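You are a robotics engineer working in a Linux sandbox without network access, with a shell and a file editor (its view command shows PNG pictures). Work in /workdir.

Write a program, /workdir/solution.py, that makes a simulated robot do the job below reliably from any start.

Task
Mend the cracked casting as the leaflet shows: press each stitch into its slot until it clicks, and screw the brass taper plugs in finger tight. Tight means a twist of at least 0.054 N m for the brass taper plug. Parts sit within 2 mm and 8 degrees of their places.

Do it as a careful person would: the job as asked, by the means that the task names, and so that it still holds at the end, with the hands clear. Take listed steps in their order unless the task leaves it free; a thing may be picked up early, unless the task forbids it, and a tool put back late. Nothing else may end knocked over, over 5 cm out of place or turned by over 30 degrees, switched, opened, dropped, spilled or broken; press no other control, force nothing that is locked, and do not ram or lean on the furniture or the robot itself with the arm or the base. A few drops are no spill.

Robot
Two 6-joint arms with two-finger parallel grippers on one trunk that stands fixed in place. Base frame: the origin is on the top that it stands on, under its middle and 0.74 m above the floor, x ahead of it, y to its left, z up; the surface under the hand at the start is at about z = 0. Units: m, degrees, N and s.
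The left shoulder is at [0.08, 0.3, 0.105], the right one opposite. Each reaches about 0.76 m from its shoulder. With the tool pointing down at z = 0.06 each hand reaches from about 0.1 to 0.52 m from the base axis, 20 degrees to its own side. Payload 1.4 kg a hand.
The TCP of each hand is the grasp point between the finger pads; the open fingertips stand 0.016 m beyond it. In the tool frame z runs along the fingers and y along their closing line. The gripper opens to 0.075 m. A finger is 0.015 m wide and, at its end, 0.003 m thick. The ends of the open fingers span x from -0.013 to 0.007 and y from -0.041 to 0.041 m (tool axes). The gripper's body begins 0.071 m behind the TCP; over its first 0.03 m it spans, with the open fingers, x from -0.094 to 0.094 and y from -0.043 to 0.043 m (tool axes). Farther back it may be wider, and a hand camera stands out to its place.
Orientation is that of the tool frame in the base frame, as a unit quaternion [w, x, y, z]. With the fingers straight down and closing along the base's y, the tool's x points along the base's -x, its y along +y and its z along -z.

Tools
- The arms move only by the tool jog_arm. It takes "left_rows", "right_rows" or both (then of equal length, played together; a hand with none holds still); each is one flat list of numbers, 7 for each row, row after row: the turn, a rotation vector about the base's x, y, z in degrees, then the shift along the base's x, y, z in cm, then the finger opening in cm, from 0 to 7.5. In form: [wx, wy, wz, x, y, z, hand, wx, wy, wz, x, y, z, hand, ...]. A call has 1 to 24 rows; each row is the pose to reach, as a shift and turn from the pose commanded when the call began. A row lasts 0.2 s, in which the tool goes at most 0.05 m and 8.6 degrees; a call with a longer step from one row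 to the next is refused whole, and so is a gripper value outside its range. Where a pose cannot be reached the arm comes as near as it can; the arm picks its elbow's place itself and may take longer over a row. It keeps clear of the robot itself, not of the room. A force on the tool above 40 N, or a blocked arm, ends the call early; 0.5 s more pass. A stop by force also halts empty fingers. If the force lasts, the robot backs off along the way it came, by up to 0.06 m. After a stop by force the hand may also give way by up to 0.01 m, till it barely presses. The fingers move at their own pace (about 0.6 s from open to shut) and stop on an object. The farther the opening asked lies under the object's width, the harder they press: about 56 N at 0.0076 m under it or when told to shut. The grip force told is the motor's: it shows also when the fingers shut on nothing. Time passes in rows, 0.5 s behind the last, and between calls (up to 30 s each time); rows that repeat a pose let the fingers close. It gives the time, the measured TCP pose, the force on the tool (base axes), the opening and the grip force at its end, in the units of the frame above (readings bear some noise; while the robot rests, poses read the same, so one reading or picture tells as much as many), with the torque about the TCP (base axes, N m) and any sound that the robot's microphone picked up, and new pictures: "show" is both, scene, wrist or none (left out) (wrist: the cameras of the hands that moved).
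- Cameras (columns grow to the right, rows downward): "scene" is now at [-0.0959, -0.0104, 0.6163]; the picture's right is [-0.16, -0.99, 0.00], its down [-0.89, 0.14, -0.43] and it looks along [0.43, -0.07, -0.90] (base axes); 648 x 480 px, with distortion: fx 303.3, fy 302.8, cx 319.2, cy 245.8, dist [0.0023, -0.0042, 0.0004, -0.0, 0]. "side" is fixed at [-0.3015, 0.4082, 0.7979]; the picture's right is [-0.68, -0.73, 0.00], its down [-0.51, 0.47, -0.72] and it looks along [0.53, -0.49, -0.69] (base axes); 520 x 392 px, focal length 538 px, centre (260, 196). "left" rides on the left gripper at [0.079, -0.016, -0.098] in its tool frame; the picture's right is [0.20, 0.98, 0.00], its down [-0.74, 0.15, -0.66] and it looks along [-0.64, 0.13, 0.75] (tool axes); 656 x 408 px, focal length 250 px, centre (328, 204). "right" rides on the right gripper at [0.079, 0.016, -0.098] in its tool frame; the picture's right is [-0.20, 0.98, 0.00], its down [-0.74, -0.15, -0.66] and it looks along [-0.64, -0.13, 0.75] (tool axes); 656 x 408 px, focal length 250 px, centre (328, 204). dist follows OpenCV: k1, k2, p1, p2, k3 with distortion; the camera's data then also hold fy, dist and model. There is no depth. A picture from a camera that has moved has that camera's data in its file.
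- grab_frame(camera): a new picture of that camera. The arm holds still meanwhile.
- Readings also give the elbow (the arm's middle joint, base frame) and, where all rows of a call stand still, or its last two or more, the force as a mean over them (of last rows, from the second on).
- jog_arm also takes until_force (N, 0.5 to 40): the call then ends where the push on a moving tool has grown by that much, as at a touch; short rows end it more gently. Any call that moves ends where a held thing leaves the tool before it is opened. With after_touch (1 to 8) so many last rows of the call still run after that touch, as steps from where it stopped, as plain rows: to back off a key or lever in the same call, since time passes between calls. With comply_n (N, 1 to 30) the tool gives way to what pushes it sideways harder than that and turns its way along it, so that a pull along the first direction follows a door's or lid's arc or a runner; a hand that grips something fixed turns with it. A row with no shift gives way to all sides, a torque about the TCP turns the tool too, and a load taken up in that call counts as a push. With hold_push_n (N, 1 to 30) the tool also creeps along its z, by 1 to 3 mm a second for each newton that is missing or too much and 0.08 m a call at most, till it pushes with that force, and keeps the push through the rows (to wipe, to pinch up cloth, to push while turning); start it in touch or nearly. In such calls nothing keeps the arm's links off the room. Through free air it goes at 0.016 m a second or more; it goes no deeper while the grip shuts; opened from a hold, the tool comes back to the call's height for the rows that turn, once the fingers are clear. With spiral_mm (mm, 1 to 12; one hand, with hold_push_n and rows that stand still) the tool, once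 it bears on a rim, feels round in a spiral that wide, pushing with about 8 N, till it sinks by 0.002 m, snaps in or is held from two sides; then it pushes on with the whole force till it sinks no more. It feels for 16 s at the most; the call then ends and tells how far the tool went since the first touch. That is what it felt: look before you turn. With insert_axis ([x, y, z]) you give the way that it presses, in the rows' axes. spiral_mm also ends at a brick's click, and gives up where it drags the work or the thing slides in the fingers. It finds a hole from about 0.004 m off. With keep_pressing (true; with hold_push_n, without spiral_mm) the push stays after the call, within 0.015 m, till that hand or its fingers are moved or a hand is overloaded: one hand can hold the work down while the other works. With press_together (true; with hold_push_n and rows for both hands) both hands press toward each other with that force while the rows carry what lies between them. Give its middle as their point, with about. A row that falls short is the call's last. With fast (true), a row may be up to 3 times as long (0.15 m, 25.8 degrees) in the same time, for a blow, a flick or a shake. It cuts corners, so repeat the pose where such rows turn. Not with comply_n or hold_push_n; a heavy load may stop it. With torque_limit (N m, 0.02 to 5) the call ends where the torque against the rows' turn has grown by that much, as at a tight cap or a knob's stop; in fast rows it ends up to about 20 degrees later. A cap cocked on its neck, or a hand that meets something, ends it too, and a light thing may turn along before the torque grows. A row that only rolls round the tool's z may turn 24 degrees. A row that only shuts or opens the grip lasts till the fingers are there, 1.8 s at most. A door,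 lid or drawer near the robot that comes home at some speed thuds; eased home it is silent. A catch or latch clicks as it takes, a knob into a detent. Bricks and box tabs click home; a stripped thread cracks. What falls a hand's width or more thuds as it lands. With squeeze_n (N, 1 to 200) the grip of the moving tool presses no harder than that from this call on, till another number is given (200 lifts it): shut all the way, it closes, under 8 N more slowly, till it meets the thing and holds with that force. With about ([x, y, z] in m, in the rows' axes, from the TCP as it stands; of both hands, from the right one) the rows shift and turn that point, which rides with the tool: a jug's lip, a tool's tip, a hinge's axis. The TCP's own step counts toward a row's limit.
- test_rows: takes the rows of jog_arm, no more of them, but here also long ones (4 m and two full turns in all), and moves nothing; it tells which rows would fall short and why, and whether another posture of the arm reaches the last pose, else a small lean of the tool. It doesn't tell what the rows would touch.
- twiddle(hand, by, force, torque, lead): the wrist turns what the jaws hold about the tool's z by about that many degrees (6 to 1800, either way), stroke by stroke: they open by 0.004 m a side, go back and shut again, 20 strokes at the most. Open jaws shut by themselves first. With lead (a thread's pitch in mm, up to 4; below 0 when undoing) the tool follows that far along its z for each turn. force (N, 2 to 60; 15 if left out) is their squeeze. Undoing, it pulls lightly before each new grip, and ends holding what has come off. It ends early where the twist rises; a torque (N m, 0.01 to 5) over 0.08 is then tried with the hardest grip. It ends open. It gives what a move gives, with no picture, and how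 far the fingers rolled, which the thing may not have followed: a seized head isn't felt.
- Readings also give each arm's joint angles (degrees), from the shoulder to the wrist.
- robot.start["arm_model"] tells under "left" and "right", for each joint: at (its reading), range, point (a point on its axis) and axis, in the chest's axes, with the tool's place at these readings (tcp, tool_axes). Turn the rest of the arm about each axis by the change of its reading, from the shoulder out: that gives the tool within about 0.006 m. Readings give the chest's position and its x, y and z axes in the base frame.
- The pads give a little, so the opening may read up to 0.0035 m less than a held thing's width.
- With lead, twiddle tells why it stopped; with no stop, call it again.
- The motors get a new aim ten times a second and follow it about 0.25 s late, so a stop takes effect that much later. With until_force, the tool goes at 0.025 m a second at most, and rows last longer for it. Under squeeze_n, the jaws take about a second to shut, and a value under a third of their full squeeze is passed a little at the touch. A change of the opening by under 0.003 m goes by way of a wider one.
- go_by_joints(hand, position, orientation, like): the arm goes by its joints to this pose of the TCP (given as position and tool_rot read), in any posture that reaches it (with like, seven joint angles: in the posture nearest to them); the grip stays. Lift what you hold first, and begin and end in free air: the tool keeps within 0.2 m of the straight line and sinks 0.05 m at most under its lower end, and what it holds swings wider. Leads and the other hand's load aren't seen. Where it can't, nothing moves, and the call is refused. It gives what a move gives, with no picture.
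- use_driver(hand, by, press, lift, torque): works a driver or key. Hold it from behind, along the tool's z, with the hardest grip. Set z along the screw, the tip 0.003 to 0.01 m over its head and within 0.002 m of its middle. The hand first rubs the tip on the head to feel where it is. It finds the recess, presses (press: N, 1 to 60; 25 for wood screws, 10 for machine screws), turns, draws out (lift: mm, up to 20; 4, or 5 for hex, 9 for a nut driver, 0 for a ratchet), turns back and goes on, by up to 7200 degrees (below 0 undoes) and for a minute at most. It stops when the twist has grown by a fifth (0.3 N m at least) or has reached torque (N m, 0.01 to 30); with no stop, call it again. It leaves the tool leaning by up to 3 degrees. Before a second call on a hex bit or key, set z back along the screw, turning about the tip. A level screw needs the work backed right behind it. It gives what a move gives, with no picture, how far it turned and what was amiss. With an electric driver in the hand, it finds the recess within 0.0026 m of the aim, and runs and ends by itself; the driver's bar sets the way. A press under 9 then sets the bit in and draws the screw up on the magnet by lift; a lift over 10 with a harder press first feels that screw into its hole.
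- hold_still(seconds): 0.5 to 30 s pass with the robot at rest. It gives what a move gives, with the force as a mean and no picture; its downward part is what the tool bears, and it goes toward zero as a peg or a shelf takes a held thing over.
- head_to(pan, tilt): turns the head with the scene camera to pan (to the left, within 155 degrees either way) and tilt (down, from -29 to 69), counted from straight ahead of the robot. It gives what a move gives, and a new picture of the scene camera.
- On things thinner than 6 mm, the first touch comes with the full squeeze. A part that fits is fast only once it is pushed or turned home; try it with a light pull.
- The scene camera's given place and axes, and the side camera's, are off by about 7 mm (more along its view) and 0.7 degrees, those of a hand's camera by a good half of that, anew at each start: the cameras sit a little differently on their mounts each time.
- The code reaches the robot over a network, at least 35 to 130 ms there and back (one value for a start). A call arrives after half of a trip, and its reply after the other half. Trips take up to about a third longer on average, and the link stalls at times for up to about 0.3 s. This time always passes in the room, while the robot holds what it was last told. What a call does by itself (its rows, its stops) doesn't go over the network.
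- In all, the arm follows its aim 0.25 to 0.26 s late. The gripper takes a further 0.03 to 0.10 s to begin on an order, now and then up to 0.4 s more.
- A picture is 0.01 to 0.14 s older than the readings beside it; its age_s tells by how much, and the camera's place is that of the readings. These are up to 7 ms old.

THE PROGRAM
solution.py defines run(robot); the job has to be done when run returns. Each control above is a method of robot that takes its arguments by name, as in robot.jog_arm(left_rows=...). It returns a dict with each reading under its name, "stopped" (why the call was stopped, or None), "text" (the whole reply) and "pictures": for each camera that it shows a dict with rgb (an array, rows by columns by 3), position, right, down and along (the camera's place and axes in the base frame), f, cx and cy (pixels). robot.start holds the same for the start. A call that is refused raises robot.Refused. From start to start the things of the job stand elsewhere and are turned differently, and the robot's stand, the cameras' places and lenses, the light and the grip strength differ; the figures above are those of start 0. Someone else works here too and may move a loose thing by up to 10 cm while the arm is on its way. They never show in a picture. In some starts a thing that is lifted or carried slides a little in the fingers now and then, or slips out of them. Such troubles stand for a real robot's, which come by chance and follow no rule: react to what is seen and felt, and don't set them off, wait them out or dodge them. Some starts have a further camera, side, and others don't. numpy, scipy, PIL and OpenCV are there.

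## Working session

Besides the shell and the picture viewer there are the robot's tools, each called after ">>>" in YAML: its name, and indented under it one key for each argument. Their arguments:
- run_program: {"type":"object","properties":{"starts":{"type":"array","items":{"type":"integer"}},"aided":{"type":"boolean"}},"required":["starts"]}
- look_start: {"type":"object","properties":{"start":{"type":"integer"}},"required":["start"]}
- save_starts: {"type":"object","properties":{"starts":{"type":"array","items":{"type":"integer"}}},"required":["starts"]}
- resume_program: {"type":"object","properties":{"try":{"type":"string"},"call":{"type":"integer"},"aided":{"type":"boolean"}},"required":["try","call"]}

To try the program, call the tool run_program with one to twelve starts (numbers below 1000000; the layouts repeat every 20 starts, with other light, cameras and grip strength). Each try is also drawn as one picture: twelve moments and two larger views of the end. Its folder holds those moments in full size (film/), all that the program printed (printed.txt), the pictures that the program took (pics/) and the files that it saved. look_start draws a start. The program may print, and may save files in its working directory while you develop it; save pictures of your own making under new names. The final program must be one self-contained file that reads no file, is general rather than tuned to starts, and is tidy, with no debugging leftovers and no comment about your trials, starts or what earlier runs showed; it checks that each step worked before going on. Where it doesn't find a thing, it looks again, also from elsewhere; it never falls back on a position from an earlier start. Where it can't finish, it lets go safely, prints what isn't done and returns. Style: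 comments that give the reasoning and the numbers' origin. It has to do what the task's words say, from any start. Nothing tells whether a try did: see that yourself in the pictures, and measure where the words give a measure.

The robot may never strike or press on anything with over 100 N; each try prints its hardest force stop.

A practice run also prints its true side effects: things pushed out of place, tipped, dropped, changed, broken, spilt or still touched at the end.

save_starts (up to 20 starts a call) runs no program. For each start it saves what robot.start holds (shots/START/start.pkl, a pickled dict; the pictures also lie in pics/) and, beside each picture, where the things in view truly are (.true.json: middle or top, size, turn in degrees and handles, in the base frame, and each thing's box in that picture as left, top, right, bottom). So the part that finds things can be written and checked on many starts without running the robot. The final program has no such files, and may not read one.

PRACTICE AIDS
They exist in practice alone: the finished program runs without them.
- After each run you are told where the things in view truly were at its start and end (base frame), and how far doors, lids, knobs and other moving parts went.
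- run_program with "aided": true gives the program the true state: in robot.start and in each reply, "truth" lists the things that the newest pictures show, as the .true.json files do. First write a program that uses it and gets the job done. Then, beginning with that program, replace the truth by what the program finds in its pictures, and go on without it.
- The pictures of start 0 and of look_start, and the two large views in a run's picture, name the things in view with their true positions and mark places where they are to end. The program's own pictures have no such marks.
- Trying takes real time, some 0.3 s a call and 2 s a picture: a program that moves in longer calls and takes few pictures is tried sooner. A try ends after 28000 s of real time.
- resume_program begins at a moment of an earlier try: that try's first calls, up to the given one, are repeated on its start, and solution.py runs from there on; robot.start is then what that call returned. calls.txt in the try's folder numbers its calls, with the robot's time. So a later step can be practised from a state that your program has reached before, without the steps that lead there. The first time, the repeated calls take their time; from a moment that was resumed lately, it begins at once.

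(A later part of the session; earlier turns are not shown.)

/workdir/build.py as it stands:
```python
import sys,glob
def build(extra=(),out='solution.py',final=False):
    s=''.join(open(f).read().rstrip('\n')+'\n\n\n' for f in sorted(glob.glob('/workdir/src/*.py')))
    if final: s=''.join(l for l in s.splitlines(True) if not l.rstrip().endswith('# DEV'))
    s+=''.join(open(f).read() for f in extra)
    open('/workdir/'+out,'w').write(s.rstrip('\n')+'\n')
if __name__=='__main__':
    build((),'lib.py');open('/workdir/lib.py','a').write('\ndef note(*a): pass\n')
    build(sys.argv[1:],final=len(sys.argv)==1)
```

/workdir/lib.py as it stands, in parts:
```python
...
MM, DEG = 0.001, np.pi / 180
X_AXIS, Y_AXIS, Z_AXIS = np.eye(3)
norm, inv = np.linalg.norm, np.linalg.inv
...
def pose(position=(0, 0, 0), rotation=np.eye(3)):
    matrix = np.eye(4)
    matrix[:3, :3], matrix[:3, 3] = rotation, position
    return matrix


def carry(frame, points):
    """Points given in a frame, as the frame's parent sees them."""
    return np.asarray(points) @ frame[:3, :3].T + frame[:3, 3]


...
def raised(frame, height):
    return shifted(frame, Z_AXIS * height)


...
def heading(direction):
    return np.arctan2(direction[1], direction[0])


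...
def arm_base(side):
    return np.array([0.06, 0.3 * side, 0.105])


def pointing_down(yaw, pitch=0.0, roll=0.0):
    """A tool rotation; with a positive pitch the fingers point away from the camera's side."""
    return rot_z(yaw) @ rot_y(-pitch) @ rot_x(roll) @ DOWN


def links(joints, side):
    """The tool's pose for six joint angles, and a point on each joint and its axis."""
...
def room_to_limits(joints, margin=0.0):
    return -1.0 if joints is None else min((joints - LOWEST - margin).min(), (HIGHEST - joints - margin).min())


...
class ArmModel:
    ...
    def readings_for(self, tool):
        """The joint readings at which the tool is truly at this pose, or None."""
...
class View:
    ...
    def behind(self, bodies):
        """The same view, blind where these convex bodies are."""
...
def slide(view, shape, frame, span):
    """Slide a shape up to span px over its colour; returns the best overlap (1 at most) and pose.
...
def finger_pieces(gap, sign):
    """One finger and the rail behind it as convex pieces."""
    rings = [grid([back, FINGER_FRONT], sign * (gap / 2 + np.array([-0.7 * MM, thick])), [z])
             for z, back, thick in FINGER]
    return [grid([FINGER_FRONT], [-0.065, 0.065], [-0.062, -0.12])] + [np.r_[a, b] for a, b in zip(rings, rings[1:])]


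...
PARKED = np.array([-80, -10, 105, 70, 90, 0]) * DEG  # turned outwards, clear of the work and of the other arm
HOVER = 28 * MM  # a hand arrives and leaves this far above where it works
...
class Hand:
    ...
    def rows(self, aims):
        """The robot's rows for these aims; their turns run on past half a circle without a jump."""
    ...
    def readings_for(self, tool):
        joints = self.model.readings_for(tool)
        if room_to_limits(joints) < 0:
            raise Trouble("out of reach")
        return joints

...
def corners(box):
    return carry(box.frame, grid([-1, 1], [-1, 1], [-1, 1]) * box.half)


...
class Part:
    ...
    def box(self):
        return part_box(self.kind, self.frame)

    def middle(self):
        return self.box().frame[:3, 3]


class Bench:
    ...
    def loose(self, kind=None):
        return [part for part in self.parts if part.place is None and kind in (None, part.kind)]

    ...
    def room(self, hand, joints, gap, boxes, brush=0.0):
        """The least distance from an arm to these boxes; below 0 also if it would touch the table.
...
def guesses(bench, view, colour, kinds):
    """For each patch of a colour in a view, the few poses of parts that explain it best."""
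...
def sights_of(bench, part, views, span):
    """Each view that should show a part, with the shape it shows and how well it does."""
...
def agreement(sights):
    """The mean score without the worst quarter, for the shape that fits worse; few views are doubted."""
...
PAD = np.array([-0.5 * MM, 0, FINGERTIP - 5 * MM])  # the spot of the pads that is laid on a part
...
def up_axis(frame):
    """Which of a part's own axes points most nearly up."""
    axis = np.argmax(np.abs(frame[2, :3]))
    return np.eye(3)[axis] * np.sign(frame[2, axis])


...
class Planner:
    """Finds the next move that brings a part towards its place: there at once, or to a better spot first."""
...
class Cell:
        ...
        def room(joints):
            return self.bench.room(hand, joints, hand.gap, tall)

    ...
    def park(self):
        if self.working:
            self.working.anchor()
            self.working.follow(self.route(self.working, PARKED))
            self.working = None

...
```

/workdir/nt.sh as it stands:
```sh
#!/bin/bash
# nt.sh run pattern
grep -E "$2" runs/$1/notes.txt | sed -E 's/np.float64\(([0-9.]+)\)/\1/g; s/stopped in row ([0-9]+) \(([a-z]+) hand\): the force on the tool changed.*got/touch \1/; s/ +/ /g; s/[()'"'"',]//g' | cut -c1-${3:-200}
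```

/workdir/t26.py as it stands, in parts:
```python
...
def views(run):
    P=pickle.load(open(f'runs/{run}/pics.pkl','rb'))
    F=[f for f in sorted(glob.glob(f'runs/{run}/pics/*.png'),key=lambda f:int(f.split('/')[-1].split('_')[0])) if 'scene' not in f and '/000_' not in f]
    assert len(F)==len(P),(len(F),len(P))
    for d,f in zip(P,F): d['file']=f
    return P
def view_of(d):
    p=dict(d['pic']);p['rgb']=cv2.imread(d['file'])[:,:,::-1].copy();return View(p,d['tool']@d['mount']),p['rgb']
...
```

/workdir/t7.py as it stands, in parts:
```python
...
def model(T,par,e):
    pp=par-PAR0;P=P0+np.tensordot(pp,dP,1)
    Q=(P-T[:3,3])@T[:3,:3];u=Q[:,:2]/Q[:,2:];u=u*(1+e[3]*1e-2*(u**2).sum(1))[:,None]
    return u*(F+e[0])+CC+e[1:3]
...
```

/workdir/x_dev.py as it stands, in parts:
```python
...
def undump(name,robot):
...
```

View /workdir/v/a.png

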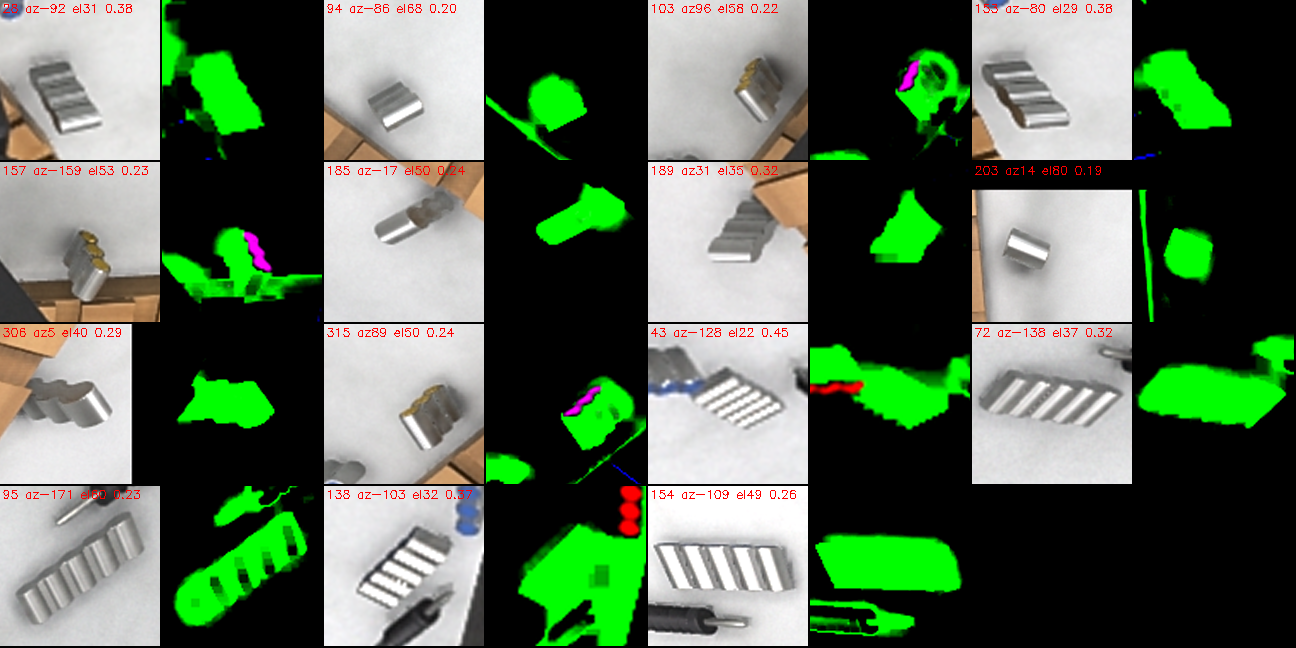

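```bash
cd /workdir && cat > t36.py <<'EOF'
from off import *
from t26 import views,view_of
import glob
def first_job(run): 
    n=[l.split()[2] for l in open(f'runs/{run}/notes.txt') if 'DUMP' in l][0];return undump(f'runs/{run}/{n}',None)
def survey_views(run,job):
    P=views(run);N=open(f'runs/{run}/notes.txt').readlines();t1=[float(l.split()[0]) for l in N if 'DUMP' in l][0]
    n=[int(l.split()[2]) for l in N if ' survey ' in l and float(l.split()[0])<=t1][-1]
    P=[d for d in P if d['t']<t1+1][-n:];V=[]
    for d in P:
        v=view_of(d)[0];v.t=d['t']
        V.append(v.behind([carry(d['tool'],p) for s in(-1,1) for p in finger_pieces(d['gap'],s)]+[corners(b) for b in job.bench.tall]))
    return V
EOF
cat > t42.py <<'EOF'
from t36 import *
np.set_printoptions(precision=0,suppress=True,linewidth=170)
run='026_start30';job=first_job(run);V=survey_views(run,job);B=job.bench
p=min(B.parts,key=lambda p:norm(p.middle()[:2]/MM-(370,157)));B.parts.remove(p)
V=[v.behind([corners(q.box()) for q in B.parts]) for v in V]
for v in V:
    for g in guesses(B,v,'steel',['medium']):
        if norm(g.middle()[:2]/MM-(362,158))<30:
            s=sights_of(B,g,V,3);print(v.t,g.middle()/MM,up_axis(g.frame),'%.0f'%(heading(g.frame[:3,0])/DEG),'%.2f'%agreement(s),[(int(w.t),sh.colour[0],round(a,2),round(slide(w,sh,g.frame,3)[0],2)) for a,w,sh in s])
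EOF
python3 t42.py | sed -E 's/np.float(32|64)//g'
```

```text
95.8 [361. 156.   5.] [-0. -1. -0.] 61 0.00 [(95, 'b', 0.0, 0.0), (95, 's', (0.82), 0.82), (138, 's', (0.79), 0.79), (154, 's', (0.87), 0.87)]
95.8 [361. 156.   5.] [0. 1. 0.] 61 0.00 [(95, 's', (0.82), 0.82), (138, 'b', 0.0, 0.0), (138, 's', (0.79), 0.79), (154, 's', (0.87), 0.87)]
95.8 [357. 154.   9.] [-0. -0. -1.] 62 0.59 [(95, 's', (0.72), 0.72), (138, 's', (0.56), 0.65), (154, 's', (0.63), 0.7)]
95.8 [357. 154.   9.] [-0. -0. -1.] 70 0.48 [(95, 's', (0.43), 0.72), (138, 's', (0.58), 0.58), (154, 's', (0.56), 0.56)]
138.7 [360. 158.   5.] [-0. -1. -0.] 63 0.00 [(95, 'b', 0.0, 0.0), (95, 's', (0.79), 0.79), (138, 's', (0.79), 0.79), (154, 's', (0.84), 0.84)]
138.7 [361. 158.   5.] [0. 1. 0.] 63 0.00 [(95, 's', (0.8), 0.8), (138, 'b', 0.0, 0.0), (138, 's', (0.79), 0.79), (154, 's', (0.85), 0.85)]
138.7 [359. 159.   5.] [-0. -1. -0.] 76 0.00 [(95, 'b', 0.0, 0.0), (95, 's', (0.62), 0.62), (138, 's', (0.71), 0.71), (154, 's', (0.68), 0.68)]
138.7 [358. 159.   5.] [0. 1. 0.] 76 0.62 [(95, 's', (0.62), 0.62), (138, 's', (0.71), 0.71), (154, 's', (0.68), 0.68)]
154.7 [361. 157.   5.] [-0. -1. -0.] 61 0.00 [(95, 'b', 0.0, 0.0), (95, 's', (0.82), 0.82), (138, 's', (0.79), 0.79), (154, 's', (0.86), 0.86)]
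154.7 [361. 157.   5.] [0. 1. 0.] 61 0.00 [(95, 's', (0.82), 0.82), (138, 'b', 0.0, 0.0), (138, 's', (0.79), 0.79), (154, 's', (0.86), 0.86)]
154.7 [362. 156.   5.] [-0. -1. -0.] 55 0.00 [(95, 'b', 0.0, 0.0), (95, 's', (0.77), 0.77), (138, 's', (0.78), 0.78), (154, 's', (0.82), 0.82)]
154.7 [361. 156.   5.] [0. 1. 0.] 55 0.00 [(95, 's', (0.77), 0.77), (138, 'b', 0.0, 0.0), (138, 's', (0.78), 0.78), (154, 's', (0.82), 0.82)]
```

```bash
cd /workdir && ./nt.sh 026_start30 "MOVE|refind|put down|TROUBLE|WITHDRAW|gripped|watch|DUMP" 170 | sed -n '/DUMP fill5/,$p' | head -60
```

```text
 377 DUMP fill5.pkl call 184
 377 MOVE 5 plug right set down 8.0 [ 324.3 -422.3 20.2 -9.7 -29.6 -35.3] [ 147.7 -511.3 19.9 -39. -10.4 -145.5]
 390 refind plug [0.70 0.76] [ 35.6 -24.9 0.1 -0.1 179.8 2. ] | me [ 328.9 -424.4 6.8] true [ 336. -419. 6.] y55 t90
 390 MOVE 5 plug right set down 8.0 [ 316.6 -415.4 20.5 -9.3 -28.4 -35.6] [ 336.7 -557.7 19.9 7.9 -29.3 29.3]
 395 refind plug [0.76 0.66] [ 0.7 -0.3 0.7 0.1 -0.1 -0. ] | me [ 329.6 -424.6 7.5] true [ 336. -419. 6.] y55 t90
 406 gripped 12.5 | me [ 329.6 -424.6 5.7] true [ 336. -419. 6.] y55 t90
 413 watch [ 23. 0. -27.4 46.7 -46.7 -80.9] False | me [ 349.3 -551. 34.6] true [ 357. -555. 34.] y121 t90
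 419 put down [ 1.6 -0.7 0.6 0.3 -0.4 -0.2] | me [ 351.7 -550.7 6.5] true [ 359. -555. 7.] y122 t89
 422 MOVE 5 plug right set down 8.0 [ 338.4 -558.4 18.2 45.4 12.2 -143.9] [ 339.8 -555.9 33.4 14.4 -53.7 27.6]
 432 refind plug [0.62 0.87] [ -40.4 -25.2 0.2 -0. -179.8 -0.3] | me [ 342.4 -557.9 6.7] true [ 359. -555. 6.] y121 t90
 432 MOVE 5 plug right set down 8.0 [ 347.1 -555.2 20.2 4. -14.8 30. ] [ 285.3 -552.7 20. -19.6 -5.3 -148.9]
 442 refind plug [0.92 0.76] [ 1.2 2.8 -0.5 0.3 0.3 -0.1] | me [ 343.6 -555. 6.1] true [ 359. -555. 6.] y121 t90
 452 gripped 12.5 | me [ 343.6 -555. 6.4] true [ 358. -554. 6.] y121 t90
 464 watch [-26.3 0. -6.8 80.2 80.2 61.5] False | me [ 290.4 -548.6 36.6] true [ 308. -546. 37.] y-59 t90
 469 put down [-0. -0.6 -0.6 -0. 0.1 -0. ] | me [ 290. -550.6 6.5] true [ 307. -548. 6.] y-59 t90
 472 MOVE 5 plug right set down 8.0 [ 274.3 -559.7 18.3 12.6 -46.9 28.3] [ 304.1 -520.2 36.1 43.6 25.2 -113.7]
 482 refind plug [0.84 0.78] [ 1.1 1.5 -1.2 -0.4 -0.1 0. ] | me [ 291.1 -549.1 5.4] true [ 307. -548. 6.] y-59 t90
 493 gripped 12.5 | me [ 291.1 -549.1 6.1] true [ 308. -547. 6.] y-58 t90
 504 watch [ 17.3 -0. -35.8 32.9 -32.9 -85.6] False | me [ 311.4 -510.4 47. ] true [ 326. -510. 47.] y-178 t2
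 511 put down [ 2.2 2.2 -0.5 -0.8 2.2 0.8] | me [ 312.8 -507.2 18. ] true [ 328. -505. 18.] y-179 t2
 514 MOVE 5 plug right insert 8.0 [ 312.4 -507. 42.8 0. -0. -31.1] [ 236.3 -102.8 66.8 0. 0. 8.7]
 521 refind plug [0.87 0.85] [ 0.8 1.3 -0.7 0.2 -0. 0.2] | me [ 313.7 -505.8 17.3] true [ 329. -505. 18.] y-179 t0
 530 gripped 10.9 | me [ 313.7 -505.8 17.3] true [ 329. -505. 18.] y-179 t1
 537 watch [ -0.8 0. -43.5 -0. -0. -180. ] False | me [ 249.7 -106.2 70.4] true [ 261. -106. 71.] y-140 t0
 543 watch [ -0.7 0. -42.7 0.2 -0.1 -180. ] True | me [ 250.8 -103.3 42. ] true [ 262. -104. 42.] y-140 t0
 551 watch [ -0.7 0. -42.7 0.2 -0.1 -180. ] True | me [ 236.5 -102.7 40.5] true [ 248. -103. 40.] y-141 t0
 741 DUMP fill6.pkl call 385
 741 MOVE 6 plug right drag 0.0 [ 151.2 -430.5 29.5 0. -0. -105. ] [ 137.7 -426.8 29.5 0. -0. -105. ]
 748 refind plug [0.81 0.62] [ 1.1 0.2 1.3 -0. -1.2 0. ] | me [ 158.6 -428.9 7. ] true [ 173. -430. 6.] y87 t90
 761 MOVE 6 plug right set down 8.0 [ 138.6 -425.9 19.1 -0.2 -1.5 -3.2] [ 140.5 -510. 18.8 0. 0. -0. ]
 769 refind plug [0.91 0.75] [ 2.2 -2.3 -0.7 -0.4 -1. 0.1] | me [ 150.6 -428.5 6.5] true [ 165. -430. 6.] y86 t90
 780 gripped 12.5 | me [ 150.6 -428.5 6.4] true [ 165. -429. 6.] y86 t90
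 786 watch [ 27.9 0. -12.1 69.3 -69.3 -69.3] False | me [ 150.4 -507.7 34.2] true [ 166. -509. 34.] y90 t89
 792 put down [-0.4 -0.5 -0.1 -0. -0.1 0.1] | me [ 149.6 -510.5 6.5] true [ 166. -511. 6.] y90 t89
 795 MOVE 6 plug right set down 8.0 [ 134.2 -510.5 18.2 -54.1 0.1 171.5] [ 138.3 -510. 33.4 0. -55. 0. ]
 805 refind plug [0.85 0.56] [-0.1 1. 0.6 -0.1 1. -0. ] | me [ 149.5 -509.8 7.2] true [ 166. -511. 6.] y91 t90
 815 gripped 12.5 | me [ 149.5 -509.8 7.7] true [ 166. -511. 6.] y91 t90
 827 watch [-21.5 0. -28.8 42.9 42.9 82.4] False | me [ 150. -510.7 45.8] true [ 168. -512. 46.] y-117 t0
 834 put down [ 3.3 -0.3 -0.7 0.2 -1.9 0.4] | me [ 153.8 -510.3 18. ] true [ 172. -512. 18.] y-118 t2
 836 MOVE 6 plug right insert 8.0 [ 153.8 -509.8 42.8 0. -0. -90.3] [ 227.9 -144.7 66.8 0. 0. 8.7]
 845 refind plug [0.88 0.85] [ 2.9 -0.9 -0.6 0. 0.1 0.9] | me [ 156.7 -511.1 17.4] true [ 172. -512. 18.] y-118 t0
 851 gripped 10.9 | me [ 156.7 -511.1 17.4] true [ 172. -512. 18.] y-118 t1
 858 watch [ 0.2 0. -43. -0. -0. -180. ] False | me [ 241.4 -144.3 71. ] true [ 253. -145. 72.] y-20 t1
 864 watch [ -0.4 0.1 -41.9 0.8 -0. -180. ] True | me [ 241.1 -144.5 42. ] true [ 253. -145. 42.] y-20 t0
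 872 watch [ -0.4 0.1 -41.9 0.8 -0. -180. ] True | me [ 228. -144.5 40.7] true [ 240. -145. 40.] y-21 t0
```

```bash
cd /workdir && cat > e14.py <<'EOF'
def ask(hand,tool):
    poses=[hand.model.readings_for(raised(tool,z)) for z in (HOVER,HOVER/2,0)]
    via=np.r_[poses[0][0],PARKED[1:]]
    path=[*np.linspace(hand.joints,via,7)[1:],*np.linspace(via,poses[0],6)[1:],poses[1],poses[2]]
    t=hand.robot.test_rows(**hand.rows([links(j,hand.side)[0] for j in path]))['text']
    m=re.search(r'short by ([0-9.]+)',t)
    return ('%2d'%(float(m.group(1))*1000)+'/'+t.split('row ')[1][:2]) if m else ' ok  '
def run(robot):
    job=undump('/workdir/runs/026_start23/fill5.pkl',robot)
    part=min(job.bench.loose(),key=lambda p:norm(p.middle()[:2]/MM-(124,-336)))
    job.park()
    pl=Planner(job.bench,job.hands,part,5);h=job.hands[0]
    spot=carry(part.frame,Z_AXIS*31*MM);out=heading(spot-h.model.errors[:3]-arm_base(-1))
    for turn in (-90,-60,-30,-15,0,15,30,60,90):
      for pitch in (0,-15,-30):
        L=[]
        for roll in (-30,-20,-10,0,10,20,30):
            R=pointing_down(out+turn*DEG,pitch*DEG,roll*DEG);tool=pose(spot-R@PAD,R)
            J=[h.model.readings_for(raised(tool,z)) for z in (0,HOVER)]
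            if min(room_to_limits(j) for j in J)<0: L.append('    -     ');continue
            L.append('%s r%3.0f'%(ask(h,tool),job.bench.room(h,J[0],24*MM,pl.boxes)/MM))
        print('%4d %4d'%(turn,pitch),' | '.join(L))
EOF
python3 build.py x_dev.py e14.py
```

```text
(no output)
```

>>> resume_program:
  try: "026_start23"
  call: 135

```text
start 23: the program ran to its end; ended at 236 s after 189 calls; force stops 0; side effects: none; picture: runs/032_start23/film.png
truly, at the start (base frame, m): long stitch middle [0.326, 0.274, 0.009], turned -130.0 degrees; brass taper plug middle [0.35, -0.195, 0.018], turned 178.0 degrees; medium stitch middle [0.139, 0.202, 0.009], turned 31.0 degrees; brass taper plug middle [0.124, -0.336, 0.018], turned 40.0 degrees; medium stitch middle [0.127, 0.114, 0.009], turned 8.0 degrees; brass taper plug middle [0.129, -0.123, 0.018], turned 42.0 degrees; short stitch middle [0.192, 0.064, 0.009], turned -86.0 degrees; brass taper plug middle [0.129, -0.011, 0.018], turned 56.0 degrees; short stitch middle [0.349, 0.181, 0.009], turned 80.0 degrees; brass taper plug middle [0.337, -0.319, 0.018], turned -68.0 degrees; drilled block middle [0.24, -0.32, 0.011], turned -90.0 degrees; black plug middle [0.253, 0.381, 0.006], turned 179.0 degrees; leaflet middle [0.529, -0.14, 0.133], turned -96.0 degrees; yellow plug middle [0.285, 0.437, 0.006], turned 179.0 degrees; grooved block middle [0.24, 0.18, 0.01], turned -90.0 degrees; brown plug middle [0.189, 0.381, 0.006], turned 179.0 degrees
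truly, at the end (base frame, m): long stitch middle [0.244, 0.018, 0.025], turned -90.0 degrees; brass taper plug middle [0.35, -0.195, 0.018], turned 178.0 degrees; medium stitch middle [0.139, 0.202, 0.009], turned 31.0 degrees; brass taper plug middle [0.124, -0.336, 0.018], turned 40.0 degrees; medium stitch middle [0.127, 0.114, 0.009], turned 8.0 degrees; brass taper plug middle [0.129, -0.123, 0.018], turned 42.0 degrees; short stitch middle [0.192, 0.064, 0.009], turned -86.0 degrees; brass taper plug middle [0.129, -0.011, 0.018], turned 56.0 degrees; short stitch middle [0.349, 0.181, 0.009], turned 80.0 degrees; brass taper plug middle [0.337, -0.319, 0.018], turned -68.0 degrees; blue plug middle [0.221, 0.437, 0.006], turned 179.0 degrees; brown plug middle [0.189, 0.381, 0.006], turned 179.0 degrees; yellow plug middle [0.285, 0.437, 0.006], turned 179.0 degrees; black plug middle [0.253, 0.381, 0.006], turned 179.0 degrees; drilled block middle [0.24, -0.32, 0.011], turned -90.0 degrees; yellow cloth middle [0.23, -0.766, 0.015], its own corners [[0.179, -0.763, 0.001], [0.183, -0.844, 0.001], [0.272, -0.78, 0.001], [0.232, -0.673, 0.001]], 25% lying open
 24/10 r  3 | 24/9, r  1
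 -90  -30  5/11 r 11 | 13/11 r  9 | 25/11 r  7 | 45/11 r  5 |  5/10 r  4 | 34/10 r  2 | 17/9, r -4
 -60    0  7/11 r 13 | 15/11 r 10 | 23/11 r  8 | 29/11 r  6 | 39/11 r  3 | 39/10 r  2 | 11/9, r  3
 -60  -15  6/11 r 12 | 11/11 r  9 | 17/11 r  7 | 22/11 r  5 | 30/11 r  3 | 30/10 r  2 |  4/9, r  1
 -60  -30  3/11 r  5 |  6/11 r  9 | 10/11 r  7 | 15/11 r  5 | 22/11 r  3 | 20/10 r  2 | 42/10 r  1
 -30    0  5/11 r 13 | 10/11 r 10 | 20/11 r  8 | 18/11 r  6 | 16/10 r  3 | 36/10 r  1 | 31/10 r  2
 -30  -15  ok   r 12 |  ok   r 11 |  5/11 r  8 |  7/11 r  6 |  6/10 r  4 | 24/10 r  2 | 23/10 r  1
 -30  -30  ok   r -9 |  ok   r -0 |  ok   r  7 |  4/11 r  5 | 31/11 r  3 |  9/10 r  3 | 16/10 r  2
 -15    0 12/12 r 13 |  6/11 r 10 | 15/11 r  8 | 37/11 r  6 | 24/10 r  3 | 24/10 r  1 | 17/10 r  2
 -15  -15  ok   r 12 |  ok   r 11 |  6/11 r  9 | 28/11 r  7 | 11/10 r  5 | 12/10 r  3 |  7/10 r  1
 -15  -30  ok   r-15 |  ok   r -5 |  4/13 r  3 | 16/11 r  6 | 34/11 r  5 | 40/11 r  3 | 38/11 r  2
   0    0 14/12 r 12 | 12/11 r 10 | 29/11 r  8 | 18/10 r  6 | 18/10 r  4 |  9/10 r  2 | 40/11 r  3
   0  -15  ok   r 10 |  7/12 r 12 | 24/11 r 10 |  5/10 r  8 |  6/10 r  6 | 36/11 r  3 | 23/11 r  1
   0  -30  ok   r-15 | 11/13 r -5 | 12/11 r  3 | 26/11 r  8 | 30/11 r  6 | 24/11 r  4 | 19/11 r  3
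  15    0  8/11 r  9 | 35/11 r 10 | 14/10 r  9 | 19/10 r  7 |  8/10 r  5 | 31/11 r  4 | 12/11 r  5
  15  -15 12/11 r  7 | 28/11 r  9 |  5/10 r 10 |  6/10 r  8 | 33/11 r  6 | 12/11 r  4 |  9/12 r  2
  15  -30 11/11 r-15 | 20/11 r -5 | 29/11 r  3 | 26/11 r 10 | 17/11 r  7 |  9/11 r  6 |  9/13 r  4
  30    0  6/10 r  7 | 15/10 r  7 | 25/10 r  8 | 12/10 r  9 | 30/11 r  8 | 13/11 r  7 |  9/11 r  7
  30  -15 44/11 r  4 | 10/10 r  6 | 13/10 r  8 | 41/11 r 10 |  9/11 r  8 |  4/11 r  6 |  ok   r  4
  30  -30 35/11 r-14 | 41/11 r -5 | 38/11 r  3 | 23/11 r 10 |  8/11 r  3 |  5/13 r -2 |  ok   r -6
  60    0 40/10 r  3 | 43/10 r  2 | 20/10 r  4 | 21/11 r  6 | 14/11 r  8 |  7/11 r 10 |  ok   r 12
  60  -15 38/10 r  1 | 35/10 r  3 | 17/10 r  6 | 12/11 r  8 |  4/11 r 10 |  ok   r 12 |  ok   r 10
  60  -30 32/10 r  3 | 25/10 r  2 |  9/10 r  6 | 14/11 r  8 |  ok   r  3 |  ok   r -5 |  ok   r-15
  90    0     -      | 46/10 r  1 | 35/11 r  3 | 20/11 r  6 | 11/11 r  8 | 13/12 r 10 |  ok   r 13
  90  -15 14/9, r  1 |  3/9, r  2 | 38/11 r  4 | 20/11 r  6 |  5/11 r  8 |  ok   r 11 |  ok   r 12
  90  -30 11/9, r -3 | 49/10 r  3 | 27/10 r  3 | 19/11 r  5 | 13/12 r  3 |  ok   r -5 |  ok   r-15
```

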